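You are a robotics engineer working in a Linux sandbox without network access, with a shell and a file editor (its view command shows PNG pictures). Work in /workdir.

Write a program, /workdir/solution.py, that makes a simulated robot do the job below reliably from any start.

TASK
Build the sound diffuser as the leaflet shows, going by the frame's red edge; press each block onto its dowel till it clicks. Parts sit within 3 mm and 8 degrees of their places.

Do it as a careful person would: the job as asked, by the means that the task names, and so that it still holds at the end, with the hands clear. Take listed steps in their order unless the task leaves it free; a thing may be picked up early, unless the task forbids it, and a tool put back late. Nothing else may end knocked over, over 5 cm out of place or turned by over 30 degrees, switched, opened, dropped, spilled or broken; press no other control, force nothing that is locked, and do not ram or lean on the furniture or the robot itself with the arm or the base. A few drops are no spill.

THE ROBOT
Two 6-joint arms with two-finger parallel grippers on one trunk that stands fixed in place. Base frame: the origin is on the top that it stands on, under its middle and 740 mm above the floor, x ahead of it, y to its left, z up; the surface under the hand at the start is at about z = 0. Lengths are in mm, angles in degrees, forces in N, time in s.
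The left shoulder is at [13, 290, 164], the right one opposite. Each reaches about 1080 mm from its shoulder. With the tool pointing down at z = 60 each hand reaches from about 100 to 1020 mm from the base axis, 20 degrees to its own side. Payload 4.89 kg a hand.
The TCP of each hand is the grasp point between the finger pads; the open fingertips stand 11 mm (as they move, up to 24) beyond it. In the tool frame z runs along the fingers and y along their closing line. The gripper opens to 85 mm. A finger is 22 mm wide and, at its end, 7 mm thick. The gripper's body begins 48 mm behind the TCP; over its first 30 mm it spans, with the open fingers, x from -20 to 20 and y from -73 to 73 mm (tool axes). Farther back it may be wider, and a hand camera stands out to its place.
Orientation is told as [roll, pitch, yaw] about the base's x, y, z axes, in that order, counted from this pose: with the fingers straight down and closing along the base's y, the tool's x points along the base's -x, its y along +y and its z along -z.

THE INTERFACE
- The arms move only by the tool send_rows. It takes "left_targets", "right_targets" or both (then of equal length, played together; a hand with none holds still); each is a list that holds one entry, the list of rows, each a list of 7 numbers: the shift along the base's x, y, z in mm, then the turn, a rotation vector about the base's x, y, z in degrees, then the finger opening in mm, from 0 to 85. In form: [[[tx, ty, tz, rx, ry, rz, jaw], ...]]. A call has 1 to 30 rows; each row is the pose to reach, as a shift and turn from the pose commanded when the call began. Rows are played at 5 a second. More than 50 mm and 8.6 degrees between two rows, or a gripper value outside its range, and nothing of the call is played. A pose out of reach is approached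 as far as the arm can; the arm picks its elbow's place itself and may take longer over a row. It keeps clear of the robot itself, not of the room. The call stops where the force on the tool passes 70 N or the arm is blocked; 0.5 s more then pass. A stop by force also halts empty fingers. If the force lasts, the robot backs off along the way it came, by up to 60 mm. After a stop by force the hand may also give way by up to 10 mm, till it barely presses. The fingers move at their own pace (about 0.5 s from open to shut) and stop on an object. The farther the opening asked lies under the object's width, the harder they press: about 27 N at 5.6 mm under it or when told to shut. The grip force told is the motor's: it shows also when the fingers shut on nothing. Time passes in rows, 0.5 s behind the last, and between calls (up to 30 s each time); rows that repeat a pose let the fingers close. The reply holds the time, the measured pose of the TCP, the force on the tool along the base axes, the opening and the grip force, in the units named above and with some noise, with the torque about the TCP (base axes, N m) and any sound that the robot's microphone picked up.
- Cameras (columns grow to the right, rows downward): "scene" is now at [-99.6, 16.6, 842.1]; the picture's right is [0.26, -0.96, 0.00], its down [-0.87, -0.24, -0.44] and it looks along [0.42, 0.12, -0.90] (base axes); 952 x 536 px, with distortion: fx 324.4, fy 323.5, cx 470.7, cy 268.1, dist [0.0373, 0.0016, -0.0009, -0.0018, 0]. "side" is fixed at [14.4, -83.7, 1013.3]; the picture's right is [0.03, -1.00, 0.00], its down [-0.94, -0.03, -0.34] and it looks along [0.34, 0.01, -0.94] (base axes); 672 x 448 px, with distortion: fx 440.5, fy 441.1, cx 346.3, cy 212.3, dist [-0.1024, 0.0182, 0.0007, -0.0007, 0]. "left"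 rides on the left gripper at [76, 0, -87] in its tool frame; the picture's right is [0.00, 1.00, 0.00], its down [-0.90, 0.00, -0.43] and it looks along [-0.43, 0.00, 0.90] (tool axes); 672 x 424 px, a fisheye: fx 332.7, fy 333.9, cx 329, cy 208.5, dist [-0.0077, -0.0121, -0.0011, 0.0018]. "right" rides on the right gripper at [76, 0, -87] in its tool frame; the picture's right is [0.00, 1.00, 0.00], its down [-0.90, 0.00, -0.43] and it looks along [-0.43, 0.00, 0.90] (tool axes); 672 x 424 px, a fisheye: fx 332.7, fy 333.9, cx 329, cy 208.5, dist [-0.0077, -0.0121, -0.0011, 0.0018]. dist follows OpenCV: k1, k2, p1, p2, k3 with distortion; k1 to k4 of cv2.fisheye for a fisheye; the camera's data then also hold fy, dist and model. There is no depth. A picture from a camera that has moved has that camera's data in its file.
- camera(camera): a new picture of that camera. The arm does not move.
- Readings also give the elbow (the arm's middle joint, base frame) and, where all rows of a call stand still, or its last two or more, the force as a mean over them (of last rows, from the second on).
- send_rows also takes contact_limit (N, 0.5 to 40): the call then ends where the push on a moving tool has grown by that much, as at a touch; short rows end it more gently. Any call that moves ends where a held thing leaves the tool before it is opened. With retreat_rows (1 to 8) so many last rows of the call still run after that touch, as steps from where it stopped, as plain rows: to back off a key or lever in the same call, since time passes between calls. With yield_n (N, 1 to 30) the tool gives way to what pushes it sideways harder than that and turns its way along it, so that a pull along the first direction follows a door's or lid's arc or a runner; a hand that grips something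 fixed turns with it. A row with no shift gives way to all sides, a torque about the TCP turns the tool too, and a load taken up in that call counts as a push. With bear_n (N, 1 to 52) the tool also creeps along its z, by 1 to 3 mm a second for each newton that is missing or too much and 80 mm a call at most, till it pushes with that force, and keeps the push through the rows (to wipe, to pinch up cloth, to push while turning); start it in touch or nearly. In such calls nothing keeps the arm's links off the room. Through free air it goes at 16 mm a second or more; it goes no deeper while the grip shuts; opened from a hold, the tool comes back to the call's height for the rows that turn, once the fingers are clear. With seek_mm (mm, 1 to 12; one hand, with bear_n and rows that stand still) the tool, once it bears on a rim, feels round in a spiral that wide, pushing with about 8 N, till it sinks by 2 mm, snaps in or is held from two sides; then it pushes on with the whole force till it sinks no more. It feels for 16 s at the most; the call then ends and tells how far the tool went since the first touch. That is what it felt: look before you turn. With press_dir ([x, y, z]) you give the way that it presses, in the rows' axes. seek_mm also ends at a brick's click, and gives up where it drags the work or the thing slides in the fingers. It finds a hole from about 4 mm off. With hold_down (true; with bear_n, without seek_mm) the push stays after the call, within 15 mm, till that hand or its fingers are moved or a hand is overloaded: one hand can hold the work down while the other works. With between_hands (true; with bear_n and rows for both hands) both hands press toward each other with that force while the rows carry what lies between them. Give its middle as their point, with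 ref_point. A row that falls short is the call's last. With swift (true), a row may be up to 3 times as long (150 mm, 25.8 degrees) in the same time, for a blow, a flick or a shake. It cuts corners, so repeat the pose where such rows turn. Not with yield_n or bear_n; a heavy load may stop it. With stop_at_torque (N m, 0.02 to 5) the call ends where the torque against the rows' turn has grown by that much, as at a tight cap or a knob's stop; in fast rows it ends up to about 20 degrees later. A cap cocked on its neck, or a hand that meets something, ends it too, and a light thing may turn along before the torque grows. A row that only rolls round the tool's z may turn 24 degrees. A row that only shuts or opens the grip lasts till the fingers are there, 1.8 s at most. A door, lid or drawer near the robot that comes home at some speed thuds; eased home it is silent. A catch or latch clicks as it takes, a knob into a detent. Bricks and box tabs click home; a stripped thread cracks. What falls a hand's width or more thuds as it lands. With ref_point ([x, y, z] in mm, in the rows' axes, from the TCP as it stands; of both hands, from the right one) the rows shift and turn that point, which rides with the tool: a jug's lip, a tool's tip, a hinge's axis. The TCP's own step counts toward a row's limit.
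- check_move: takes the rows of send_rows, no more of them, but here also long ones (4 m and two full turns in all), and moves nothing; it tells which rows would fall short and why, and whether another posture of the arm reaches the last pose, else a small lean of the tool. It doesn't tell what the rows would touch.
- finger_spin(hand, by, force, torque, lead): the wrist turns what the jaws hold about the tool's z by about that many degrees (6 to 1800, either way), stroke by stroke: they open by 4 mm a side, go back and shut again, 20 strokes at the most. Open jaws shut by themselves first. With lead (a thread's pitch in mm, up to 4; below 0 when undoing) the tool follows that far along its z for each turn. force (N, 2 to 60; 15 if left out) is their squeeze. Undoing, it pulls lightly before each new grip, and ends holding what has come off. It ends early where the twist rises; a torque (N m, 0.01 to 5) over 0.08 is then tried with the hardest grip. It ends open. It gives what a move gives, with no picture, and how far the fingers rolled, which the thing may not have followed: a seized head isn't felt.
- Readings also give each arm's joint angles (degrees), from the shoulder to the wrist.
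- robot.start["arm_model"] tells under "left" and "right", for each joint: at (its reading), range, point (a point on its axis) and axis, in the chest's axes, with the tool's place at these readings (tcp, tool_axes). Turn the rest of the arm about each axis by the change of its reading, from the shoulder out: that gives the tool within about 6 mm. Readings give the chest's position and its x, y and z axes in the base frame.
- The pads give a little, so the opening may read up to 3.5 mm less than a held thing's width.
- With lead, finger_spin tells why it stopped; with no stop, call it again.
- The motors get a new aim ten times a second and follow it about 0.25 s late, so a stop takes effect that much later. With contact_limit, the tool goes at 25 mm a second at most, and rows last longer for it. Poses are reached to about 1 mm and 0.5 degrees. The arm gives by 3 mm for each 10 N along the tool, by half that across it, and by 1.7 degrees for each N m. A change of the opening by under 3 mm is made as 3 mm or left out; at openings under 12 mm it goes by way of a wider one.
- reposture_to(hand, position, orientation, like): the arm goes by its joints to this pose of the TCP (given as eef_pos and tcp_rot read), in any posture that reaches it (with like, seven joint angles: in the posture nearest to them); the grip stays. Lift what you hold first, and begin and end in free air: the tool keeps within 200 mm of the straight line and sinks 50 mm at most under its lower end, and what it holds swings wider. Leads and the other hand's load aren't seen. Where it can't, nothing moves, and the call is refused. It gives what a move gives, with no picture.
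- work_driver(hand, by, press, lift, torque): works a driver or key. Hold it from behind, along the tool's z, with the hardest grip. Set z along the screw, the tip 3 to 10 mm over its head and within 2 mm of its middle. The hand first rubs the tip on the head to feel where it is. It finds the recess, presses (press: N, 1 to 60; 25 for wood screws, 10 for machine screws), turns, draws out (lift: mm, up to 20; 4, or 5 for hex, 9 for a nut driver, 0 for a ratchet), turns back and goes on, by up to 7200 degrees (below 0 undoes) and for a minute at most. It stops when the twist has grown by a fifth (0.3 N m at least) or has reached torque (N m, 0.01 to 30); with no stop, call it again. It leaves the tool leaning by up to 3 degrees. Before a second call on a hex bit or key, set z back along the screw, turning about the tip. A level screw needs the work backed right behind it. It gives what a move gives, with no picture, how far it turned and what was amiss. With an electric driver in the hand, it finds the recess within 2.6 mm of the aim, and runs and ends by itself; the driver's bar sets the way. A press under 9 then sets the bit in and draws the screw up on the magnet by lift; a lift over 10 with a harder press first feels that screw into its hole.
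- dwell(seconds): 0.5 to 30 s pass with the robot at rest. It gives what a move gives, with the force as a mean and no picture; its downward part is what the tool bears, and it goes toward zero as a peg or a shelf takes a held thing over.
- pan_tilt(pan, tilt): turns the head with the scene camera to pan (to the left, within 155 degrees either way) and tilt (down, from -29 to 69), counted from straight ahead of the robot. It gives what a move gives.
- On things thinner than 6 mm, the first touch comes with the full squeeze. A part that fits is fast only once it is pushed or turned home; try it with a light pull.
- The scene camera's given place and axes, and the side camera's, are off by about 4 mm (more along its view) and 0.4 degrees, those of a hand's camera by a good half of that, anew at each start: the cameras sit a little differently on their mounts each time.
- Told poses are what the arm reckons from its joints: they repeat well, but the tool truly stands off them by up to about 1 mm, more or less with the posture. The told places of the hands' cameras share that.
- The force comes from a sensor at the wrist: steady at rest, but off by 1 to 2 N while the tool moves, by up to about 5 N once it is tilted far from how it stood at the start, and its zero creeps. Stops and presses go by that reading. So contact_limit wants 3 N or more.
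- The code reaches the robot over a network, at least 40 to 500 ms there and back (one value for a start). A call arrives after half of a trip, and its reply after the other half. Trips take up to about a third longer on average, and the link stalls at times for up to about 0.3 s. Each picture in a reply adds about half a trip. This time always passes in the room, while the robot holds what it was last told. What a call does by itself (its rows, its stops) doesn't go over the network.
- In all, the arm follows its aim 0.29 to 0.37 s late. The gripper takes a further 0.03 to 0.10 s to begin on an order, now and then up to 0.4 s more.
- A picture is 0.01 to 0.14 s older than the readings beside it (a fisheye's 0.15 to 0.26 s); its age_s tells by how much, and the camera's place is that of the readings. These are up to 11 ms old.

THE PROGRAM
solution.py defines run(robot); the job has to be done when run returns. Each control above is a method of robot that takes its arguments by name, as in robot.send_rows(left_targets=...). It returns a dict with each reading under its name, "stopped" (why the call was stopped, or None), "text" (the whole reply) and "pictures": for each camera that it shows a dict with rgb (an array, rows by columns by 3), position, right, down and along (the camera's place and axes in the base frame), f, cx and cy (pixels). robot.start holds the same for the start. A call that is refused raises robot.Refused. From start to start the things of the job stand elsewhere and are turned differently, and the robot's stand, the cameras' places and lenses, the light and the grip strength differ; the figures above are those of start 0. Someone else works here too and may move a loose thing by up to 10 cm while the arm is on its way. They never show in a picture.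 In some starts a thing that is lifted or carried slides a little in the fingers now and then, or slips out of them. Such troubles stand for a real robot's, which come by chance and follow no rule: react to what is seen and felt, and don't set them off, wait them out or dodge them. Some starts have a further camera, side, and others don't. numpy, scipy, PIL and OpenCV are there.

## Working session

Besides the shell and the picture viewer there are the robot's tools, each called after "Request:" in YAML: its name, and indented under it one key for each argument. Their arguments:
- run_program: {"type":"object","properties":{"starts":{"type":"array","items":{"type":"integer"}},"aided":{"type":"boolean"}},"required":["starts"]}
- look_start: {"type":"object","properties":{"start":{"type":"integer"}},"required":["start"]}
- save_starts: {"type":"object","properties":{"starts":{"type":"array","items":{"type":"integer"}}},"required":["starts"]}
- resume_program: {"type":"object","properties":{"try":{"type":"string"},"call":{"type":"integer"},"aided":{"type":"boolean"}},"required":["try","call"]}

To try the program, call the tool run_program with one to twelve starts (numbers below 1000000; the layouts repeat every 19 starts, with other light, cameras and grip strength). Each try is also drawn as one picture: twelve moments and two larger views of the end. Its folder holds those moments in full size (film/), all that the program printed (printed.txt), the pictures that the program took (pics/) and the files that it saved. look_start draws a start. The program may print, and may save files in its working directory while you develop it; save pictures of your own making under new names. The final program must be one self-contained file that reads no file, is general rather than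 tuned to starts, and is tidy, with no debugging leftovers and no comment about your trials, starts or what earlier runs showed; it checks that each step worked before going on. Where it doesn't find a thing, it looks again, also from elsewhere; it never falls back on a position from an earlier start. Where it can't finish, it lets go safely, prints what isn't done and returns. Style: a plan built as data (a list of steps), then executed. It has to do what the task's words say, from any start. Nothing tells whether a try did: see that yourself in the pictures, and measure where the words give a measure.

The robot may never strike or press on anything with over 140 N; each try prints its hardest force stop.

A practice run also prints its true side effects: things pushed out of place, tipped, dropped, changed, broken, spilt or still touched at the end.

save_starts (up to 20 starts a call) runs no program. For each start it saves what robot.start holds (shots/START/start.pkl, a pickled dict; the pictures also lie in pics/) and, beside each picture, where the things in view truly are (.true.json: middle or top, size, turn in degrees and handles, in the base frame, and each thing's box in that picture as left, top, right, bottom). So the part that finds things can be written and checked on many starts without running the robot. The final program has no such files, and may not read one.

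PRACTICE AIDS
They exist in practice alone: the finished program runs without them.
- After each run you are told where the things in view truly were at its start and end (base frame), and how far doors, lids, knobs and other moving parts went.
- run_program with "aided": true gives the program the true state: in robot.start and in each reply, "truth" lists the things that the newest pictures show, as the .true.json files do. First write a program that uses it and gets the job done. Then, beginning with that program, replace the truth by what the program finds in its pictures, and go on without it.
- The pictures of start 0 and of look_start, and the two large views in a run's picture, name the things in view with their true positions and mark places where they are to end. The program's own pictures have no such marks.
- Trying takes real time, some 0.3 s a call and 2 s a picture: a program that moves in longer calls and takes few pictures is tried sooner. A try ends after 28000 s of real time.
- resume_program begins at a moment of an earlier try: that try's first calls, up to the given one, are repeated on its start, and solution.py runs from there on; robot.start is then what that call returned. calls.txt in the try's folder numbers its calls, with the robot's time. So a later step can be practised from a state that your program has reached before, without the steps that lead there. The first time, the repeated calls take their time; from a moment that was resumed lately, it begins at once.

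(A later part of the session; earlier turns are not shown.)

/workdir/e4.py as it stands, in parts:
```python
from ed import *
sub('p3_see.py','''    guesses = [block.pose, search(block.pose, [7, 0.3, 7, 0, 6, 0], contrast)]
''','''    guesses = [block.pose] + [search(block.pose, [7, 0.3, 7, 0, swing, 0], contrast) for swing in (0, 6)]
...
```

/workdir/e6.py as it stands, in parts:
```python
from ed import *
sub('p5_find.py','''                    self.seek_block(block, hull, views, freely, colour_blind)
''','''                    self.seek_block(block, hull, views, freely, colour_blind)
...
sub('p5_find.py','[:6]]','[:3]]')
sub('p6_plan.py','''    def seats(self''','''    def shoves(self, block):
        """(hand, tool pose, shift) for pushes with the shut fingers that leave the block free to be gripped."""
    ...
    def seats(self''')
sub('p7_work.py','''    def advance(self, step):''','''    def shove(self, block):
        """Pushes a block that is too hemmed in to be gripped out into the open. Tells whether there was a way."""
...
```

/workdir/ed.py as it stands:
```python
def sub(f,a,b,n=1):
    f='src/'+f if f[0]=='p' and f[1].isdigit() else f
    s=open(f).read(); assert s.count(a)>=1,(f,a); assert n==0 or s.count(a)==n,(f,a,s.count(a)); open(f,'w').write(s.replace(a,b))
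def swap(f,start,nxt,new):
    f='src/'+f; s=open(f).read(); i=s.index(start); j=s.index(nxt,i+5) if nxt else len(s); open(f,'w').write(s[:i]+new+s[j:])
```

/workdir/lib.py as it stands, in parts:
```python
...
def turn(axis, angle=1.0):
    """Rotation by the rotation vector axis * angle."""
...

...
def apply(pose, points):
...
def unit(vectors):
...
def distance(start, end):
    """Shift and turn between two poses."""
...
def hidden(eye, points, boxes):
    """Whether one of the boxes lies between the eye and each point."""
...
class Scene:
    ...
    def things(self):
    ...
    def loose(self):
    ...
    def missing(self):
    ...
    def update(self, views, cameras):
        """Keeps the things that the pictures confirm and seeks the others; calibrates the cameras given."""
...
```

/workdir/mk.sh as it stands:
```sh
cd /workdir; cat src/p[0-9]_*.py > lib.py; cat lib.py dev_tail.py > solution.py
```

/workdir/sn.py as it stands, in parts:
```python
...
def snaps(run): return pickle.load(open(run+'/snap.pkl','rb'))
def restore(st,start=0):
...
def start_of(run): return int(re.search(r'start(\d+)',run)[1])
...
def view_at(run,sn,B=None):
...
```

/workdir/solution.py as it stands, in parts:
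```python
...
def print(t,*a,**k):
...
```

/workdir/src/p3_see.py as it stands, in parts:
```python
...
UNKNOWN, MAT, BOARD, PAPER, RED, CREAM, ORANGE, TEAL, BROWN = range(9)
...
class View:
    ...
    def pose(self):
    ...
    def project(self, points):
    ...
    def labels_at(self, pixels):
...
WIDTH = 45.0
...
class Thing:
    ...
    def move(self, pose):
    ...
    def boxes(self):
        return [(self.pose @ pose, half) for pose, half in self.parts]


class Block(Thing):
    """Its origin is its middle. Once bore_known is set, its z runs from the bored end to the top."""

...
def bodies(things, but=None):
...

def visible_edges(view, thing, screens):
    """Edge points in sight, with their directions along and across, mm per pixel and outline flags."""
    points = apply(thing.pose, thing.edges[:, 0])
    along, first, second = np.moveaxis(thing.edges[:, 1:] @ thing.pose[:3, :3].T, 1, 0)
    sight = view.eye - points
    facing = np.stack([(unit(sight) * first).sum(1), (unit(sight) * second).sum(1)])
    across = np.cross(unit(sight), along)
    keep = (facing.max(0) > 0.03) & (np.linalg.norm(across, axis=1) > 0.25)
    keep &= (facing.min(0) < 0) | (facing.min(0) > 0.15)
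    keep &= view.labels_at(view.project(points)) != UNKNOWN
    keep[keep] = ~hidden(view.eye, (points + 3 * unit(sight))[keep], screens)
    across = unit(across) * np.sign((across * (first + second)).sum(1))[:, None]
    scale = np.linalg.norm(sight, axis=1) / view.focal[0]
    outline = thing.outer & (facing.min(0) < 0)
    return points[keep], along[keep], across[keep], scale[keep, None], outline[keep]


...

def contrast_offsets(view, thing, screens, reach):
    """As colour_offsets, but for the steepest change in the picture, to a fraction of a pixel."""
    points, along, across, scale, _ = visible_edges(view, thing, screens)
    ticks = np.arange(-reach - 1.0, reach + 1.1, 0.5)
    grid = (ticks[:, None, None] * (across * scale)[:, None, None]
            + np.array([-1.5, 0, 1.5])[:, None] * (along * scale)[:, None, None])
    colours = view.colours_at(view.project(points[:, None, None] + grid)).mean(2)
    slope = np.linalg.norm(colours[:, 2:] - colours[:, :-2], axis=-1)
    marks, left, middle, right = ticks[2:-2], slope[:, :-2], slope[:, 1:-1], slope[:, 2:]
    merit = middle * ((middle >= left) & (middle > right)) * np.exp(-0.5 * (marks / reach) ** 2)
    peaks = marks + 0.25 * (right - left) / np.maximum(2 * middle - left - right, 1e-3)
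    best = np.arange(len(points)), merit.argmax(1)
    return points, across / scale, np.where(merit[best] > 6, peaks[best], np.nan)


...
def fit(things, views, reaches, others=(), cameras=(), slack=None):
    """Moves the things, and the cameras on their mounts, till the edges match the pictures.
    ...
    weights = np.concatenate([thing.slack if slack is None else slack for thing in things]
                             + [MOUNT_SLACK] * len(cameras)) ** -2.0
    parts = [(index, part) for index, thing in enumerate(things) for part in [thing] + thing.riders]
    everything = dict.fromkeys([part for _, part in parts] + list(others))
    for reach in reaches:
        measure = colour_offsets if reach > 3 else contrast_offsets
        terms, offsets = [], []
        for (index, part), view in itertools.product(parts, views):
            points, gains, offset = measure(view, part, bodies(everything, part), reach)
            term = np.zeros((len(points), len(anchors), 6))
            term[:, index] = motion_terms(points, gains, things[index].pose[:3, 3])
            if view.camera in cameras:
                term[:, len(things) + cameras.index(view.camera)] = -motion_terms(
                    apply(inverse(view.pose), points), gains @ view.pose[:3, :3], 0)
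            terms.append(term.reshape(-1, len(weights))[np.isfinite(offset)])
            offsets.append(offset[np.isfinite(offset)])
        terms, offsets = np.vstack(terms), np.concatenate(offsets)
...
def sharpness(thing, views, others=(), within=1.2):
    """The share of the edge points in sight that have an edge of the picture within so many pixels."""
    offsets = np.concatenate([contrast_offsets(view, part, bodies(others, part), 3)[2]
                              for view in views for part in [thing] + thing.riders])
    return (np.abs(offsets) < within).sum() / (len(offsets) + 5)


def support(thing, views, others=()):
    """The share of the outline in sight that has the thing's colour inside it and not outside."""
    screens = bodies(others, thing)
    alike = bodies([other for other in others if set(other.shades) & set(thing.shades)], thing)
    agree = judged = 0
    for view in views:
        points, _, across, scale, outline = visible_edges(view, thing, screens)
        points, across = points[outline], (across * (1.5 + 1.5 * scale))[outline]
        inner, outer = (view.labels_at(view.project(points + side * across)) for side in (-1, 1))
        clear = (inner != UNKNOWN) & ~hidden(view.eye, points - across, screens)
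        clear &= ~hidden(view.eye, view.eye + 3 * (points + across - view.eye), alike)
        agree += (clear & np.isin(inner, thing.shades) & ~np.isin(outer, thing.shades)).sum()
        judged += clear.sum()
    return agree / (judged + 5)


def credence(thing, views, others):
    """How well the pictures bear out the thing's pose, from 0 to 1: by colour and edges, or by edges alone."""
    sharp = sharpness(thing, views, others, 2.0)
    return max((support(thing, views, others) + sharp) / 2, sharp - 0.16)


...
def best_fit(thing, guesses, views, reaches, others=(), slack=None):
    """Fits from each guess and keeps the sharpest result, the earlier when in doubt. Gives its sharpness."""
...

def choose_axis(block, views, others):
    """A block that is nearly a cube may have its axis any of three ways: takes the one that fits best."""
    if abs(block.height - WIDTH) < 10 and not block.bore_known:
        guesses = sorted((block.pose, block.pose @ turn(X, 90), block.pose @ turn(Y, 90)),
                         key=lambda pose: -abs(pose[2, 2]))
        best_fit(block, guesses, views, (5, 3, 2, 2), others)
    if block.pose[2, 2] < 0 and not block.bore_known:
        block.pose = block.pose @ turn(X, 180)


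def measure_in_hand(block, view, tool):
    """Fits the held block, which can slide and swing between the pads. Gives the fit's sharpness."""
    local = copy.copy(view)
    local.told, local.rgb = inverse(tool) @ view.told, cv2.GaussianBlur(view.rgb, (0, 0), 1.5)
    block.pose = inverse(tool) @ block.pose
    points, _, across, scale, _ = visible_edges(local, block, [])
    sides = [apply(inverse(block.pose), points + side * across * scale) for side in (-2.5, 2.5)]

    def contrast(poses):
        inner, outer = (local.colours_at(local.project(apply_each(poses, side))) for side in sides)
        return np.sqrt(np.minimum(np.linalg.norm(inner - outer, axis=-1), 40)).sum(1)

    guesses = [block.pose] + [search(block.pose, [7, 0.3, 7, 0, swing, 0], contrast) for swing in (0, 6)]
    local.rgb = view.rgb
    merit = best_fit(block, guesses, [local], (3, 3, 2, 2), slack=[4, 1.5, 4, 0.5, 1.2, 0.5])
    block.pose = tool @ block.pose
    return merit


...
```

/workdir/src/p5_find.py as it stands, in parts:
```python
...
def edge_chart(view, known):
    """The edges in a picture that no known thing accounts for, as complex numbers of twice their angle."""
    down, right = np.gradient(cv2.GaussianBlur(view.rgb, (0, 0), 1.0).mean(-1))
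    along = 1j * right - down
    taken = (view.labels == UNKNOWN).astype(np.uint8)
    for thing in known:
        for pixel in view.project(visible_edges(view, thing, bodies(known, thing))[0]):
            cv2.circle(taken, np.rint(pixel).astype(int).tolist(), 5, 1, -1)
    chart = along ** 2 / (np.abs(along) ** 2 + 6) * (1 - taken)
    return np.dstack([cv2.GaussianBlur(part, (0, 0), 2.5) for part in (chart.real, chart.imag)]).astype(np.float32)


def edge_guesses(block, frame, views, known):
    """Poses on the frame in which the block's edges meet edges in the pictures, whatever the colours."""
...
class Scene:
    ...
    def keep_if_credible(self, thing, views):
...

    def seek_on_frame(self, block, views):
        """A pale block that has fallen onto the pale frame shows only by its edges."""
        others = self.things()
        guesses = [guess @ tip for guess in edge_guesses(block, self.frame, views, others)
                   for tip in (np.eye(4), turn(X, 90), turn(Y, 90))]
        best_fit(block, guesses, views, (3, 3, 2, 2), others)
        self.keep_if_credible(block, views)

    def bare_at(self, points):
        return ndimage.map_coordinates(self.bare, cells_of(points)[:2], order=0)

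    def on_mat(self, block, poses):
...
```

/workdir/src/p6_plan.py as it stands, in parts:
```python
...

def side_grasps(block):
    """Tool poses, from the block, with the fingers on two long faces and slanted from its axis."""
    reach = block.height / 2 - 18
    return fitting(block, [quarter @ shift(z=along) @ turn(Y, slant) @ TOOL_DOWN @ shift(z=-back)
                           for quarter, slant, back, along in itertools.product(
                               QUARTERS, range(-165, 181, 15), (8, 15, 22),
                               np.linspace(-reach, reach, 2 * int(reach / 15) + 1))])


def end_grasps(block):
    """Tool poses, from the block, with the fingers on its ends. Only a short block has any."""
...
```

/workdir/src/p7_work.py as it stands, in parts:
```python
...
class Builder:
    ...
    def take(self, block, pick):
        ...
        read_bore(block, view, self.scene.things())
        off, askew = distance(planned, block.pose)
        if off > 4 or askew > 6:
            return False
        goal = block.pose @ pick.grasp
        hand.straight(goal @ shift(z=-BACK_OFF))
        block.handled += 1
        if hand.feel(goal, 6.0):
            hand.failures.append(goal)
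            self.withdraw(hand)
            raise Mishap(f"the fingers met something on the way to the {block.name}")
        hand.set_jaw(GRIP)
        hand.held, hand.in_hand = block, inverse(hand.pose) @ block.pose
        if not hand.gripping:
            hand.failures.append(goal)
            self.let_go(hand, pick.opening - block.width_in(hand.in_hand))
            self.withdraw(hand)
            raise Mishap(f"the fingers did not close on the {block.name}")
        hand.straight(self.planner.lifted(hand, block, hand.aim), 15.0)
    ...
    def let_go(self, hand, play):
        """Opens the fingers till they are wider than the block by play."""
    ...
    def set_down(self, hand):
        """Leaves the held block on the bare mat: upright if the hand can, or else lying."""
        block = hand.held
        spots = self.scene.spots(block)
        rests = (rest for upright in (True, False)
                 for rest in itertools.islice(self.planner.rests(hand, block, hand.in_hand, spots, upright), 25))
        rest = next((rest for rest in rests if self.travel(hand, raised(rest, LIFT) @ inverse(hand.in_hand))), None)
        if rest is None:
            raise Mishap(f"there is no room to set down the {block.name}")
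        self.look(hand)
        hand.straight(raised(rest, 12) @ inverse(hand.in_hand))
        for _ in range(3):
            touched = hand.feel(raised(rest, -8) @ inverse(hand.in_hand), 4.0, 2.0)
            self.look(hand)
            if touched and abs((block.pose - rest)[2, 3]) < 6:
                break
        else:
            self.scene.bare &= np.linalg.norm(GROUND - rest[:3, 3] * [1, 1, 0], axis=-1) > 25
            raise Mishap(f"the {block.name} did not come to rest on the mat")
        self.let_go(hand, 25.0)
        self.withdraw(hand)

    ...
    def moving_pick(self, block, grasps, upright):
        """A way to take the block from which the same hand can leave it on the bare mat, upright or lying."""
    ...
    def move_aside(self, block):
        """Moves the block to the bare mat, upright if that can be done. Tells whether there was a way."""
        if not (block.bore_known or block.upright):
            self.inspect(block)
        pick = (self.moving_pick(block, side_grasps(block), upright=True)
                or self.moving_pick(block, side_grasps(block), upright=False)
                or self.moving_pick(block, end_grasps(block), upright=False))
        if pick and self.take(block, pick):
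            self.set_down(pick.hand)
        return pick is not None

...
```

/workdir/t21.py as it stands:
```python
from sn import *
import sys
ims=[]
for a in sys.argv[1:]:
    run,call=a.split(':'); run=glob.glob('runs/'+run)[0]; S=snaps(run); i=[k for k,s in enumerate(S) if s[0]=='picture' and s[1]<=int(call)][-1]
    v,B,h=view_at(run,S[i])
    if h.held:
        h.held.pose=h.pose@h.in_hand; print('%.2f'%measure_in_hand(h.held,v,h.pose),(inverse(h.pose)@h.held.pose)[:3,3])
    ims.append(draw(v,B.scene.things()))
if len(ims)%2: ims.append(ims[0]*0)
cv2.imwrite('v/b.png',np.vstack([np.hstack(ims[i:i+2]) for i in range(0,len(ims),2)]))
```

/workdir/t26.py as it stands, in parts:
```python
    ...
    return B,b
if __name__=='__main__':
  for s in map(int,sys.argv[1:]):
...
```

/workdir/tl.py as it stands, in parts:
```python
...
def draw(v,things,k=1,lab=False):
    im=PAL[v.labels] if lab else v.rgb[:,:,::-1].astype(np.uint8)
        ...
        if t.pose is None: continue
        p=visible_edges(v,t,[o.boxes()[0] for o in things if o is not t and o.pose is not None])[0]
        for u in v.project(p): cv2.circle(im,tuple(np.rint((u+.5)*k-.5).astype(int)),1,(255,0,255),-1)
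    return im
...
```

```bash
cd /workdir && sed -n '/^161 /,/^195 /p' runs/019_start4/log.txt | cut -c1-190 | grep -v "inhand sharp" | tail -32; echo ....; sed -n '/^384 /,$p' runs/019_start4/log.txt | grep -v "inhand sharp\|  frame\|leaflet\|     [otb][rea][aol]"| cut -c1-190 | head -42; echo == 3; grep -v "rows\|look\|inhand\|   frame\|leaflet\|     orange\|     teal\|     brown" runs/019_start3/log.txt | cut -c1-150 | sed -n '14,75p'
```

```text
175 t415      inhand [-11.42   0.29   7.44] [-0.71 -0.01 -0.71] [-0.71 -0.01  0.71]
176 t417    rows l 4  [542.8, 505.1, 43.3] [-0.9, -45.1, -178.6] F [2.7, -0.1, -2.9] gap 44.8  
177 t419    rows l 11 {'contact_limit': 4.0} [543.2, 505.2, 37.4] [-0.8, -45.1, -178.6] F [2.7, -0.1, -1.8] gap 44.8 CONTACT 
177 t419 look left
178 t419      inhand [-11.73   0.38   7.63] [-0.71 -0.01 -0.71] [-0.71 -0.01  0.71]
179 t420    rows l 8 {'contact_limit': 4.0} [543.2, 505.2, 37.4] [-0.8, -45.1, -178.6] F [2.3, -0.2, -1.6] gap 44.8 CONTACT 
179 t420 look left
180 t420      inhand [-11.85   0.48   7.91] [-0.71 -0.01 -0.71] [-0.71 -0.01  0.71]
181 t422    rows l 8 {'contact_limit': 4.0} [543.2, 505.2, 37.4] [-0.8, -45.1, -178.6] F [2.4, -0.3, -1.3] gap 44.8 CONTACT 
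181 t422 look left
182 t422      inhand [-11.86   0.47   7.91] [-0.71 -0.01 -0.71] [-0.71 -0.01  0.71]
182 t422 !! set_down the orange block did not come to rest on the mat
182 t422 recover
183 t424    rows l 9  [543.2, 505.0, 220.1] [-0.9, -45.1, -178.6] F [2.8, -0.3, -3.5] gap 44.8  
183 t424 set_down left
184 t428    rows l 15  [508.8, 575.8, 65.9] [-0.9, -45.0, -178.6] F [2.5, -0.1, -2.4] gap 44.8  
184 t428 look left
185 t428      inhand [-11.6    0.43   8.42] [-0.71 -0.01 -0.71] [-0.71 -0.01  0.71]
186 t430    rows l 4  [509.5, 575.8, 43.9] [-0.9, -45.1, -178.6] F [2.6, -0.1, -2.6] gap 44.8  
187 t432    rows l 11 {'contact_limit': 4.0} [509.6, 575.6, 37.3] [-0.7, -45.3, -178.7] F [2.9, 0.1, -1.4] gap 44.8 CONTACT 
187 t432 look left
188 t432      inhand [-11.94   0.53   8.02] [-0.71 -0.   -0.71] [-0.71 -0.01  0.71]
189 t433    rows l 8 {'contact_limit': 4.0} [509.6, 575.6, 37.3] [-0.7, -45.3, -178.7] F [2.5, -0.3, -1.3] gap 44.8 CONTACT 
189 t433 look left
190 t433      inhand [-11.96   0.56   8.07] [-0.71 -0.   -0.71] [-0.71 -0.01  0.71]
191 t434    rows l 8 {'contact_limit': 4.0} [509.6, 575.6, 37.3] [-0.7, -45.3, -178.7] F [2.6, 0.0, -1.3] gap 44.8 CONTACT 
191 t434 look left
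192 t434      inhand [-11.9    0.58   7.95] [-0.71 -0.   -0.71] [-0.71 -0.01  0.71]
192 t434 !! set_down the orange block did not come to rest on the mat
193 t436    rows l 8 {'contact_limit': 4.0} [509.4, 575.4, 36.5] [-0.7, -45.2, -178.7] F [2.6, -0.1, -2.7] gap 44.8 CONTACT 
194 t437    rows l 2  [509.4, 575.5, 36.9] [-0.7, -45.2, -178.7] F [2.9, 0.0, -2.1] gap 58.5  
195 t440    rows l 12  [509.6, 575.2, 310.1] [-0.7, -45.2, -178.7] F [2.5, -0.1, -2.4] gap 58.5  
....
384 t900 seek_on_frame cream block (array([194.74,  41.69,  35.17]), array([0.01, 0.01, 1.  ]), np.float64(0.7723308270676691))
384 t900      cream block [194.8   41.75  35.13] [0.   0.01 1.  ]
384 t900 advance Step(colour='cream', place=(-1, 1))
384 t900 move_aside cream block
384 t900 take cream block 
385 t924    rows r 22  [236.9, 53.0, 186.0] [-5.3, -5.1, 60.0] F [-0.1, 0.7, 0.0] gap 76.0  
386 t929    rows r 23  [173.1, 33.2, 122.1] [0.1, 14.8, -157.3] F [-0.6, 0.4, 0.5] gap 76.0  
386 t929 look right
387 t929      refit cream block [-0.11 -0.83 -1.97  0.02 -0.41  0.2 ] sharp 0.81
387 t929      hole cream block 1 40.13
387 t929 advance Step(colour='cream', place=(-1, 1))
387 t929 move_aside cream block
387 t929 move_aside brown block
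387 t929 take brown block 
388 t938    rows r 26  [0.0, -193.2, 616.5] [-0.2, 0.2, 70.2] F [0.5, 1.5, -0.9] gap 76.0  
389 t944    rows l 23  [247.9, -299.6, 184.6] [-0.2, 0.0, -0.8] F [0.4, -0.4, -0.2] gap 76.5  
389 t944 look left
390 t944      refit brown block [ 0.92  1.18 -1.03  0.26  0.08  0.57] sharp 0.94
390 t944      hole brown block 1 0.85
391 t946    rows l 4  [249.0, -299.6, 183.6] [-0.2, 0.0, -0.3] F [0.5, -0.8, 0.0] gap 76.5  
392 t949    rows l 15 {'contact_limit': 6.0} [249.7, -299.6, 113.1] [-0.2, 0.0, -0.3] F [0.0, -0.6, 0.7] gap 76.5  
393 t951    rows l 2  [249.7, -299.6, 113.3] [0.1, 0.0, 0.1] F [-0.1, -0.6, 0.9] gap 44.8  
394 t953    rows l 6  [249.7, -299.6, 148.4] [0.2, 0.0, 0.1] F [0.4, -0.6, -1.4] gap 44.8  
394 t953 look left
395 t953      inhand [ 0.46  0.7  51.34] [-0.  0. -1.] [ 1. -0. -0.]
395 t953 set_down left
396 t958    rows l 20  [353.8, -300.2, 147.9] [0.1, -0.2, -120.7] F [0.1, -0.7, -1.2] gap 44.8  
396 t958 look left
397 t958      inhand [ 0.54  0.69 51.27] [ 0. -0. -1.] [ 1. -0.  0.]
398 t960    rows l 4  [353.8, -300.2, 125.7] [0.1, -0.2, -120.9] F [0.3, -0.6, -1.2] gap 44.8  
399 t962    rows l 11 {'contact_limit': 4.0} [354.2, -300.1, 113.4] [0.1, -0.2, -120.9] F [0.0, -1.0, 1.0] gap 44.8 CONTACT 
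399 t962 look left
400 t962      inhand [ 0.55  0.65 51.23] [ 0.  0. -1.] [ 1. -0.  0.]
401 t964    rows l 2  [354.1, -300.1, 113.4] [0.1, -0.2, -120.9] F [0.1, -0.8, 0.4] gap 70.0  
402 t966    rows l 6  [354.1, -300.2, 183.9] [0.1, -0.2, -120.9] F [0.1, -0.5, -0.6] gap 70.0  
402 t966 advance Step(colour='cream', place=(-1, 1))
402 t966 move_aside cream block
402 t966 move_aside orange block
402 t966 inspect orange block
403 t974    rows l 22  [435.6, 163.3, 261.3] [13.9, 0.8, 26.6] F [1.0, -0.6, -0.8] gap 70.0  
404 t979    rows l 22  [232.1, 375.3, 92.9] [0.6, -25.1, 149.5] F [1.9, 0.0, -0.7] gap 70.0  
404 t979 look left
== 3
72 t170      cream block [238.92 -98.75  29.98] [-0.77 -0.62  0.16]
72 t170      cream block [219.04 212.27  28.48] [ 0.   -0.01  1.  ]
72 t170 advance Step(colour='cream', place=(1, 0))
72 t170 take cream block 
74 t176      refit cream block [-0.46  0.16 -0.89 -0.56 -0.13  0.4 ] sharp 0.92
74 t176      hole cream block 1 0.30
79 t184 mount left (1, 0)
83 t197 DROP cream block [209.6  78.  101.6]
83 t197 !! mount forced drop
83 t197 recover
85 t201 survey
113 t267 seek_on_frame cream block (array([225.72,  78.94,  44.24]), array([ 0.29, -0.46,  0.84]), np.float64(0.7499836333878886))
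113 t267      cream block [238.96 -98.74  30.33] [-0.77 -0.62  0.16]
113 t267      cream block [223.96  81.5   44.01] [-0.44  0.72  0.53]
113 t267 advance Step(colour='cream', place=(1, 0))
113 t267 move_aside cream block
113 t267 inspect cream block
117 t299      refit cream block [-0.08  1.26 -0.52  0.83 -0.22 -0.29] sharp 0.87
117 t299      hole cream block 1 16.96
117 t299 take cream block 
119 t306      refit cream block [ 0.22 -0.7  -0.02 -0.38 -0.27 -0.19] sharp 0.92
119 t306      hole cream block -1 9.05
124 t314 set_down left
131 t328 advance Step(colour='cream', place=(1, 0))
131 t328 move_aside cream block
131 t328 take cream block 
134 t338      refit cream block [-0.77 -3.89  1.4  -1.19  0.43  0.18] sharp 0.67
134 t338      hole cream block 1 0.75
134 t338 advance Step(colour='cream', place=(1, 0))
134 t338 move_aside cream block
134 t338 take cream block 
136 t341      refit cream block [-0.25 -1.49 -0.55 -0.65  0.17  0.04] sharp 0.61
136 t341      hole cream block 1 0.61
141 t349 set_down left
149 t365 advance Step(colour='cream', place=(1, 0))
149 t365 move_aside cream block
149 t365 take cream block 
151 t372      refit cream block [-0.67 -0.53  0.62  0.01  0.53 -0.08] sharp 0.92
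151 t372      hole cream block 1 0.20
156 t380 set_down left
163 t393 advance Step(colour='cream', place=(1, 0))
163 t393 move_aside cream block
163 t393 inspect cream block
166 t404      refit cream block [ 1.68 -2.9   0.21 -0.54 -0.26 -1.45] sharp 0.53
166 t404      hole cream block 1 0.43
166 t404 take cream block 
168 t408      refit cream block [-0.57  0.24  2.17  3.84  1.3   0.86] sharp 0.65
173 t417 set_down right
180 t432 advance Step(colour='cream', place=(1, 0))
180 t432 take cream block 
182 t435      refit cream block [ 2.69 -1.9   0.3   4.53  5.17 -0.06] sharp 0.76
182 t435      hole cream block 1 0.23
182 t435 advance Step(colour='cream', place=(1, 0))
182 t435 take cream block 
184 t440      refit cream block [ 1.08 -0.62  2.52 -2.71 -1.31  1.43] sharp 0.58
184 t440      hole cream block 1 0.60
189 t450 !! take the fingers did not close on the cream block
189 t450 recover
190 t453 survey
217 t514      cream block [493.45 363.46  21.59] [-0.01 -0.01  1.  ]
217 t514      cream block [ 533.05 -300.93   23.58] [ 0.06 -0.04  1.  ]
217 t514 advance Step(colour='cream', place=(1, 0))
```

```bash
cd /workdir && sed -n '/^161 /,/^176 /p' runs/019_start4/log.txt | cut -c1-190 | head -24; python3 t21.py 019_start4:168 019_start4:173 019_start4:178 019_start3:134 019_start3:142 019_start3:166 019_start3:168 019_start3:184
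```

```text
161 t376    rows l 6  [528.7, 425.1, 75.2] [0.6, 59.5, 21.1] F [1.9, -0.7, -2.3] gap 70.5  
161 t376 advance Step(colour='cream', place=(-1, 1))
161 t376 move_aside cream block
161 t376 move_aside orange block
161 t376 inspect orange block
162 t384    rows l 28  [442.6, -151.7, 334.4] [-25.3, -16.2, -125.2] F [1.6, 0.1, -1.6] gap 70.5  
163 t388    rows l 16  [256.2, -309.0, 73.6] [-0.3, -25.1, -179.6] F [1.2, -0.1, -0.8] gap 70.5  
163 t388 look left
164 t388      refit orange block [0.52 0.1  0.85 0.72 0.62 0.05] sharp 0.89
164 t388      hole orange block -1 0.98
164 t388 take orange block 
165 t395    rows l 22  [249.7, -263.5, 98.3] [-4.3, 47.5, -45.1] F [3.8, -0.1, -2.1] gap 76.5  
166 t396    rows l 5  [246.4, -253.3, 89.1] [17.3, 49.0, -19.1] F [3.7, 0.1, -1.9] gap 76.5  
166 t396 look left
167 t396      refit orange block [ 0.52  0.81 -2.09 -0.45 -0.79 -0.2 ] sharp 0.91
168 t398    rows l 4  [246.4, -252.4, 88.3] [17.7, 48.2, -18.8] F [3.9, 0.4, -2.2] gap 76.5  
169 t402    rows l 15 {'contact_limit': 6.0} [206.2, -215.8, 44.0] [17.7, 48.2, -18.7] F [4.2, 0.3, -2.1] gap 76.5  
170 t403    rows l 2  [206.3, -215.9, 44.1] [17.7, 48.2, -18.8] F [4.3, 0.1, -2.0] gap 45.2  
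171 t405    rows l 6  [205.9, -216.0, 78.7] [17.7, 48.2, -18.7] F [4.2, 0.5, -3.7] gap 45.2  
171 t405 look left
172 t405      inhand sharp 0.75
172 t405      inhand [-11.64   0.56  11.65] [-0.71 -0.01 -0.71] [-0.71 -0.01  0.71]
172 t405 set_down left
173 t412    rows l 24  [544.4, 319.6, 328.8] [32.6, -33.8, 121.8] F [2.7, -0.3, -2.8] gap 44.8  
0.75 [-11.64   0.56  11.65]
0.72 [-11.73   0.38   7.63]
0.87 [ 4.37 -0.07 20.39]
```

View /workdir/v/b.png

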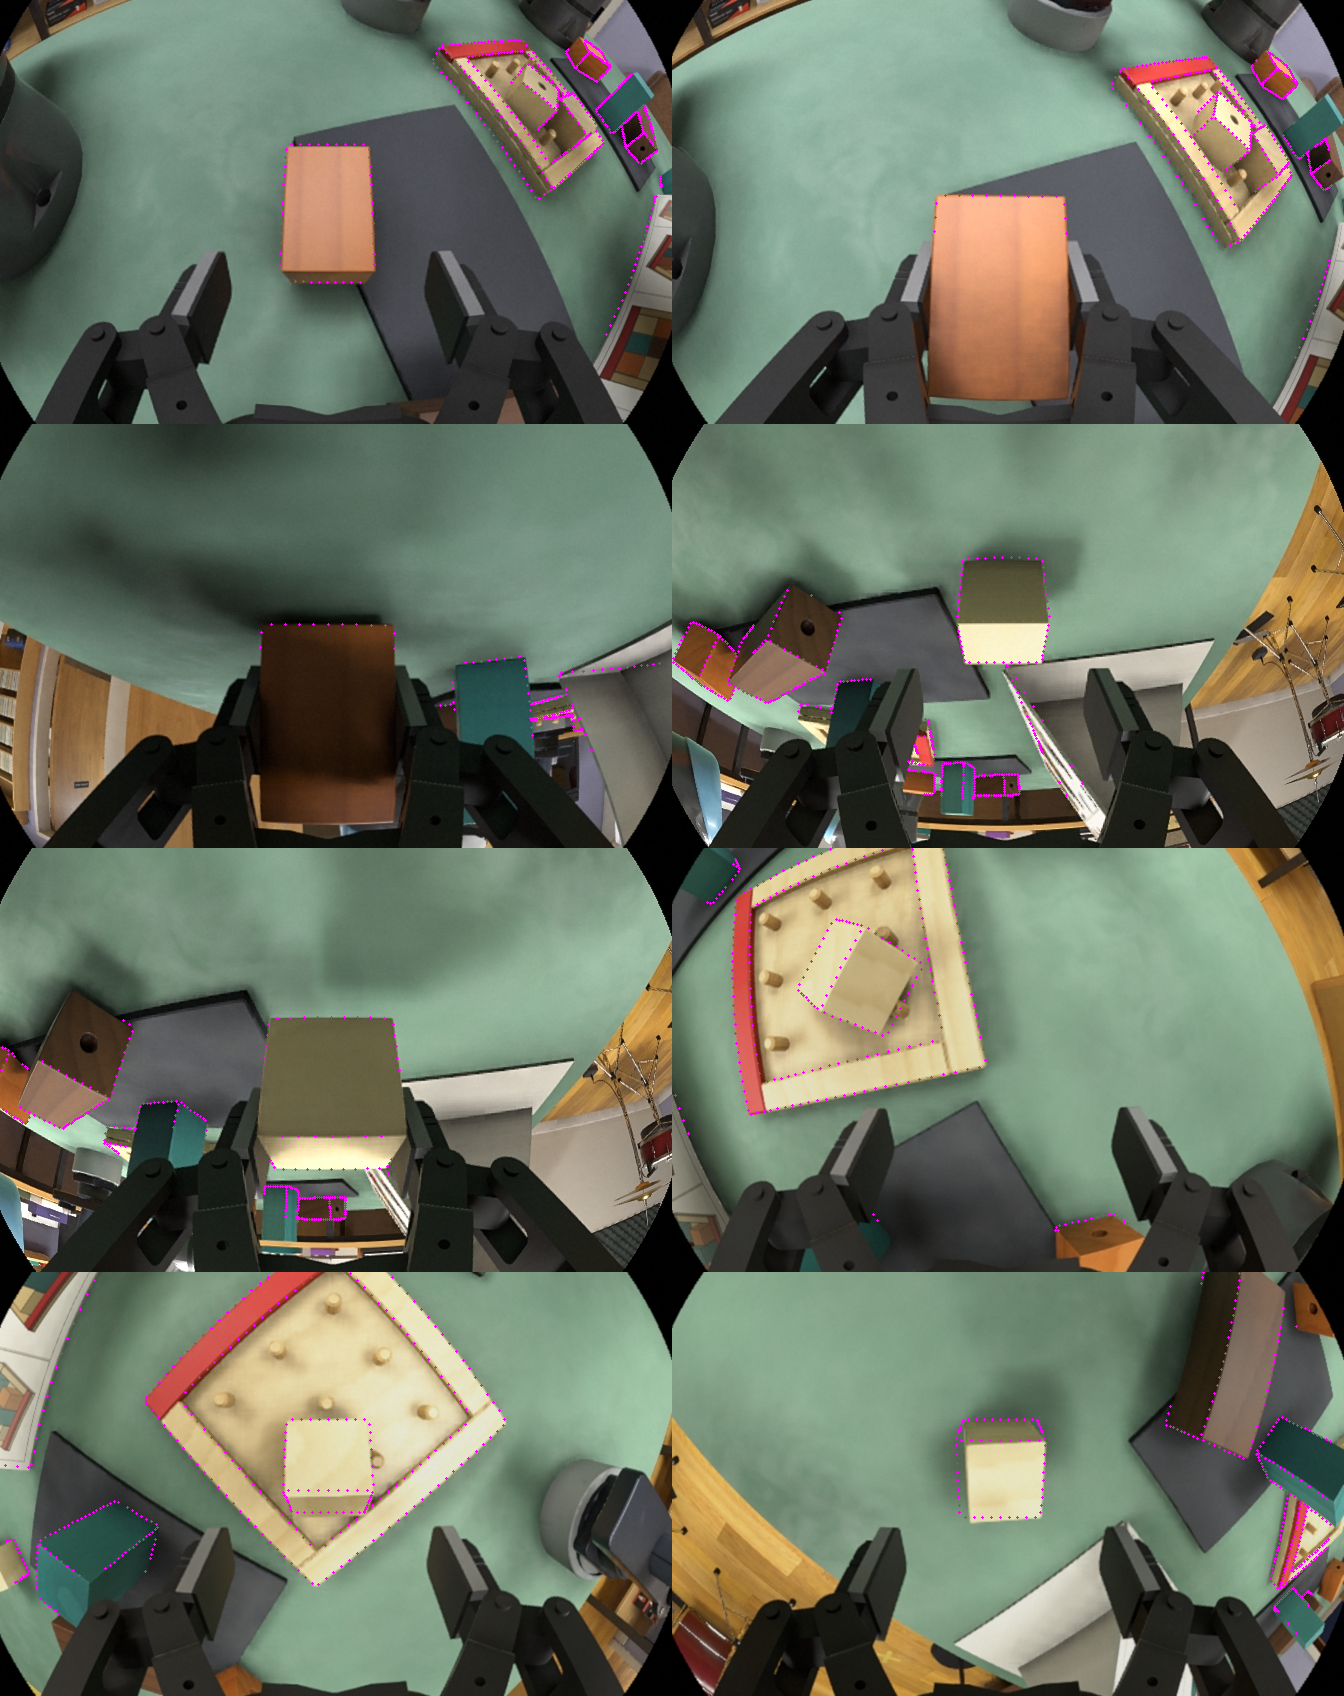

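```bash
cd /workdir && cat > e7.py <<'E'
from ed import *
swap('p3_see.py','def visible_edges','def contrast_offsets','''def visible_edges(view, thing, others):
    """Edge points in sight, with their directions along and across, mm per pixel and outline flags."""
    points = apply(thing.pose, thing.edges[:, 0])
    along, first, second = np.moveaxis(thing.edges[:, 1:] @ thing.pose[:3, :3].T, 1, 0)
    sight = view.eye - points
    facing = np.stack([(unit(sight) * first).sum(1), (unit(sight) * second).sum(1)])
    across = np.cross(unit(sight), along)
    keep = (facing.max(0) > 0.03) & (np.linalg.norm(across, axis=1) > 0.25)
    keep &= (facing.min(0) < 0) | (facing.min(0) > 0.15)
    keep &= view.labels_at(view.project(points)) != UNKNOWN
    keep[keep] = ~hidden(view.eye, (points + 3 * unit(sight))[keep], bodies(others, thing))
    across = unit(across) * np.sign((across * (first + second)).sum(1))[:, None]
    scale = np.linalg.norm(sight, axis=1) / view.focal[0]
    outline = thing.outer & (facing.min(0) < 0)
    return points[keep], along[keep], across[keep], scale[keep, None], outline[keep]


def colour_outline(view, thing, others):
    """The outline's points that lie against nothing of the thing's colour, their ways out, and mm per pixel."""
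    points, _, across, scale, outline = visible_edges(view, thing, others)
    beyond = view.eye + 3 * (points + across * (1.5 + 1.5 * scale) - view.eye)
    outline &= ~hidden(view.eye, beyond, bodies([other for other in others if thing.resembles(other)], thing))
    return points[outline], across[outline], scale[outline]


def colour_offsets(view, thing, others, reach):
    """Edge points, pixels per mm across them, and how many pixels off the thing's colour ends (or NaN)."""
    points, across, scale = colour_outline(view, thing, others)
    ticks = np.arange(-reach - 3.0, reach + 4.0)
    labels = view.labels_at(view.project(points[:, None] + (across * scale)[:, None] * ticks[:, None]))
    own, other = np.isin(labels, thing.shades), ~np.isin(labels, thing.shades + (UNKNOWN,))
    match = sum((own if k < 3 else other)[:, k:k - 5 or None] for k in range(6))
    marks = ticks[2:-3] + 0.5
    best = (match - 1.5 * np.abs(marks) / reach).argmax(1)
    return points, across / scale, np.where(match[np.arange(len(best)), best] >= 5, marks[best], np.nan)


''')
sub('p3_see.py','def contrast_offsets(view, thing, screens, reach):','def contrast_offsets(view, thing, others, reach):')
sub('p3_see.py','points, along, across, scale, _ = visible_edges(view, thing, screens)','points, along, across, scale, _ = visible_edges(view, thing, others)')
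sub('p3_see.py','measure(view, part, bodies(everything, part), reach)','measure(view, part, everything, reach)')
sub('p3_see.py','''    offsets = np.concatenate([contrast_offsets(view, part, bodies(others, part), 3)[2]
                              for view in views for part in [thing] + thing.riders])''','''    offsets = np.concatenate([contrast_offsets(view, part, others, 3)[2]
                              for view in views for part in [thing] + thing.riders])''')
swap('p3_see.py','def support','def credence','''def support(thing, views, others):
    """The share of the outline in sight that has the thing's colour inside it and not outside."""
    agree = judged = 0
    for view in views:
        points, across, scale = colour_outline(view, thing, others)
        across *= 1.5 + 1.5 * scale
        inner, outer = (view.labels_at(view.project(points + side * across)) for side in (-1, 1))
        clear = (inner != UNKNOWN) & ~hidden(view.eye, points - across, bodies(others, thing))
        agree += (clear & np.isin(inner, thing.shades) & ~np.isin(outer, thing.shades)).sum()
        judged += clear.sum()
    return agree / (judged + 5)


''')
sub('p3_see.py','''        return [(self.pose @ pose, half) for pose, half in self.parts]
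''','''        return [(self.pose @ pose, half) for pose, half in self.parts]

    def resembles(self, other):
        return self.shades[0] in other.shades
''')
sub('p5_find.py','visible_edges(view, thing, bodies(known, thing))','visible_edges(view, thing, known)')
sub('p7_work.py','abs((block.pose - rest)[2, 3]) < 6','abs((block.pose - rest)[2, 3]) < 9')
sub('p7_work.py','''            hand.failures.append(goal)
            self.let_go(''','''            hand.failures.append(goal)
            block.bore_known = False
            self.let_go(''')
sub('p6_plan.py','''def side_grasps(block):
    """Tool poses, from the block, with the fingers on two long faces and slanted from its axis."""
    reach = block.height / 2 - 18
''','''def side_grasps(block, backs=(8, 15, 22)):
    """Tool poses, from the block, with the fingers on two long faces; they stay short of its axis by backs."""
    reach = block.height / 2 - 20
''')
sub('p6_plan.py','range(-165, 181, 15), (8, 15, 22),','range(-165, 181, 15), backs,')
sub('p6_plan.py','2 * int(reach / 15) + 1','2 * round(reach / 18) + 1')
sub('p7_work.py','''        pick = (self.moving_pick(block, side_grasps(block), upright=True)
                or self.moving_pick(block, side_grasps(block), upright=False)
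                or self.moving_pick(block, end_grasps(block), upright=False))
''','''        picks = (self.moving_pick(block, grasps, upright)
                 for grasps in (side_grasps(block), end_grasps(block), side_grasps(block, backs=(28,)))
                 for upright in (True, False))
        pick = next(filter(None, picks), None)
''')
E
python3 e7.py; sh mk.sh; sed -i 's/visible_edges(v,t,\[o.boxes()\[0\] for o in things if o is not t and o.pose is not None\])/visible_edges(v,t,things)/' tl.py; grep -n "visible_edges\|_offsets" *.py | grep -v "^lib\|^solution\|^e[0-9]" | cut -c1-120
```

```text
t13.py:13:    off=np.concatenate([contrast_offsets(v,t,bodies(sc.things(),t),2)[2] for v in views for t in [sc.frame]+sc
tl.py:27:        p=visible_edges(v,t,things)[0]
```

```bash
cd /workdir && python3 - <<'E'
from ed import *
sub('p3_see.py','return self.shades[0] in other.shades','return bool(set(self.shades) & set(other.shades))')
E
sh mk.sh; cat > t30.py <<'E'
# replay surveys: python3 t30.py run:call (call of the 'recover')
from sn import *
import sys,time
def replay(run,call):
    S=snaps(run); i=[k for k,s in enumerate(S) if s[0]=='recover' and s[1]==call][0]
    P=[s for s in itertools.takewhile(lambda s:s[0]=='picture',S[i+1:])]
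    P=[s for s in P if all(h['held'] is None for h in s[2]['hands'].values())][:12]
    B=restore(P[0][2],start_of(run)); views=[view_at(run,s,B)[0] for s in P]
    t=time.time(); B.scene.update(views,[]); return B,views,time.time()-t
if __name__=='__main__':
  for a in sys.argv[1:]:
    run,call=a.split(':'); run='runs/'+run; B,views,t=replay(run,int(call)); sc=B.scene
    print(a,'t %.0f'%t,[t.name for t in sc.missing()],[(b.pose[:3,3].round(1),b.pose[:3,2].round(2),round(credence(b,views,sc.things()),2)) for b in sc.loose() if b.colour=='cream' and b.pose is not None and distance(b.pose,sc.frame.pose)[0]<130],flush=True)
E
grep -h " recover" runs/019_start{2,3,5,6}/log.txt | tr '\n' ';'; echo
(OMP_NUM_THREADS=1 python3 t30.py 017_start0:61 019_start0:77 019_start0:116 019_start0:185 019_start4:112 019_start4:292 > v/o1 2>&1 & OMP_NUM_THREADS=1 python3 t30.py 019_start3:83 019_start3:43 019_start4:324 > v/o2 2>&1; wait); cat v/o1 v/o2
```

```text
0 t0 recover;43 t102 recover;240 t537 recover;0 t0 recover;42 t102 recover;83 t197 recover;189 t450 recover;298 t801 recover;0 t0 recover;43 t108 recover;85 t210 recover;0 t0 recover;42 t102 recover;84 t195 recover;224 t531 recover;
017_start0:61 t 21 [] [(array([282.3,  21.6,  45.2]), array([0.07, 0.73, 0.68]), np.float64(0.75))]
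019_start0:77 t 26 [] [(array([321.8,   8.1,  42.9]), array([-0.08, -0.43,  0.9 ]), np.float64(0.76))]
019_start0:116 t 25 [] [(array([321.3,   8. ,  42.8]), array([0.09, 0.84, 0.54]), np.float64(0.72))]
019_start0:185 t 25 [] [(array([321.2,   8. ,  42.5]), array([-0.06, -0.42,  0.9 ]), np.float64(0.77))]
019_start4:112 t 25 [] [(array([194.8,  41.5,  35.4]), array([0.  , 0.01, 1.  ]), np.float64(0.77))]
019_start4:292 t 4 [] [(array([195. ,  41.7,  35.3]), array([-0.  ,  0.01,  1.  ]), np.float64(0.78))]
019_start3:83 t 26 [] [(array([225.7,  78.9,  44.2]), array([ 0.29, -0.46,  0.84]), np.float64(0.75))]
Traceback (most recent call last):
  File "/workdir/t30.py", line 12, in <module>
    run,call=a.split(':'); run='runs/'+run; B,views,t=replay(run,int(call)); sc=B.scene
                                                      ~~~~~~^^^^^^^^^^^^^^^
  File "/workdir/t30.py", line 5, in replay
    S=snaps(run); i=[k for k,s in enumerate(S) if s[0]=='recover' and s[1]==call][0]
                    ~~~~~~~~~~~~~~~~~~~~~~~~~~~~~~~~~~~~~~~~~~~~~~~~~~~~~~~~~~~~~^^^
IndexError: list index out of range
```

```bash
cd /workdir && cat > e8.py <<'E'
from ed import *
swap('p3_see.py','def choose_axis','def measure_in_hand','''def choose_axis(block, views, others):
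    """A block that is nearly a cube may have its axis any of three ways: takes the one that fits best."""
    if abs(block.height - WIDTH) < 10:
        expected = block.pose[:3, 2] if block.bore_known else Z
        guesses = sorted((block.pose, block.pose @ turn(X, 90), block.pose @ turn(Y, 90)),
                         key=lambda pose: -abs(pose[:3, 2] @ expected))
        best_fit(block, guesses, views, (5, 3, 2, 2), others)
        block.bore_known = block.bore_known and block.pose[:3, 2] @ expected > 0.7
    if block.pose[2, 2] < 0 and not block.bore_known:
        block.pose = block.pose @ turn(X, 180)


''')
swap('p5_find.py','    def seek_on_frame','    def bare_at','''    def seek_on_frame(self, block, views):
        """A pale block that has fallen onto the pale frame shows only by its edges."""
        others = self.things()
        for guess in edge_guesses(block, self.frame, views, others):
            if block.pose is None:
                block.move(guess)
                fit([block], views, (3, 3, 2, 2), others)
                choose_axis(block, views, others)
                self.keep_if_credible(block, views)

''')
sub('p5_find.py','[:3]]','[:5]]')
E
python3 e8.py; sh mk.sh; cat > t31.py <<'E'
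from t30 import *
for a in sys.argv[1:]:
    run,call=a.split(':'); run='runs/'+run; B,views,t=replay(run,int(call)); sc=B.scene
    print(a,'t %.0f'%t,[t.name for t in sc.missing()])
    for b in [b for b in sc.loose() if b.colour=='cream' and b.pose is not None and distance(b.pose,sc.frame.pose)[0]<130]:
        p=b.pose
        for g in (p,p@turn(X,90),p@turn(Y,90)):
            r=[]
            for R in((5,3,2,2),(3,3,2,2)):
                b.pose=g; fit([b],views,R,sc.things()); r+=[sharpness(b,views,sc.things()),sharpness(b,views,sc.things(),.6)]
            print('    ',b.pose[:3,3].round(1),b.pose[:3,2],np.array(r),flush=True)
E
(OMP_NUM_THREADS=1 python3 t31.py 017_start0:61 019_start0:77 019_start0:116 019_start0:185 019_start4:112 019_start2:43 > v/o1 2>&1 & OMP_NUM_THREADS=1 python3 t31.py 019_start3:83 019_start2:240 019_start5:43 019_start5:85 019_start6:42 019_start6:84 > v/o2 2>&1; wait); cat v/o1 v/o2
```

```text
017_start0:61 t 26 []
     [282.3  21.6  45.2] [0.07 0.73 0.68] [0.89 0.75 0.89 0.74]
     [282.3  21.4  45.8] [-0.03 -0.64  0.77] [0.77 0.55 0.77 0.56]
     [281.5  23.5  49.5] [ 0.99 -0.12  0.02] [0.41 0.22 0.47 0.3 ]
019_start0:77 t 28 []
     [321.1   8.1  42.9] [-0.05 -0.43  0.9 ] [0.5  0.36 0.87 0.67]
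     [321.2   8.1  42.8] [-0.1  -0.84 -0.54] [0.68 0.46 0.69 0.46]
     [323.7   8.5  40.3] [ 0.99 -0.12  0.  ] [0.32 0.22 0.62 0.48]
019_start0:116 t 29 ['cream block']
019_start0:185 t 29 []
     [321.1   8.   42.6] [-0.05 -0.42  0.9 ] [0.89 0.69 0.89 0.7 ]
     [321.3   8.1  42.4] [-0.09 -0.84 -0.53] [0.7  0.48 0.69 0.49]
     [323.5   8.3  40.2] [ 0.99 -0.12  0.  ] [0.41 0.26 0.63 0.48]
019_start4:112 t 25 []
     [194.8  41.6  35.3] [0.01 0.01 1.  ] [0.88 0.81 0.88 0.79]
     [194.2  40.8  33.6] [-0.91 -0.38  0.13] [0.65 0.54 0.63 0.4 ]
     [195.7  41.8  34.5] [ 0.37 -0.93 -0.09] [0.64 0.58 0.72 0.55]
019_start2:43 t 29 []
     [285.2 112.2  44.5] [0.91 0.31 0.28] [0.86 0.66 0.87 0.74]
     [286.4 112.7  41.2] [ 0.28 -0.95  0.1 ] [0.4  0.23 0.47 0.29]
     [285.3 112.2  46.1] [ 0.19 -0.08 -0.98] [0.42 0.22 0.63 0.42]
019_start3:83 t 31 []
     [225.7  78.9  44.2] [ 0.29 -0.46  0.84] [0.86 0.69 0.86 0.69]
     [225.7  79.6  43.1] [ 0.83  0.55 -0.1 ] [0.64 0.49 0.57 0.38]
     [225.7  79.   44.4] [-0.41  0.65  0.64] [0.52 0.3  0.66 0.46]
019_start2:240 t 26 []
     [198.9  84.1  45.2] [0.73 0.08 0.68] [0.86 0.65 0.85 0.65]
     [198.5  83.3  43.5] [ 0.12 -0.99 -0.09] [0.55 0.35 0.56 0.33]
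     [197.4  83.6  45. ] [ 0.71  0.11 -0.69] [0.66 0.34 0.67 0.34]
019_start5:43 t 4 []
019_start5:85 t 4 []
019_start6:42 t 5 []
     [301.  166.   25.1] [ 0.03 -0.22  0.97] [0.95 0.89 0.95 0.89]
     [301.6 165.1  22.9] [ 0.33 -0.91 -0.26] [0.78 0.64 0.78 0.63]
     [298.9 166.   22.7] [0.94 0.32 0.06] [0.7  0.51 0.69 0.6 ]
019_start6:84 t 9 []
     [301. 166.  25.] [-0.03  0.22 -0.97] [0.92 0.86 0.92 0.86]
     [301.4 165.3  23.2] [-0.33  0.9   0.28] [0.75 0.6  0.76 0.63]
     [299.  165.8  22.7] [0.94 0.32 0.06] [0.67 0.51 0.68 0.59]
     [285.7  -2.2  41.7] [-0.96  0.27  0.01] [0.88 0.76 0.88 0.77]
     [283.1  -4.   42. ] [ 0.26  0.94 -0.2 ] [0.52 0.42 0.54 0.44]
     [283.9  -1.7  44. ] [-0.04 -0.22 -0.97] [0.61 0.5  0.64 0.51]
```

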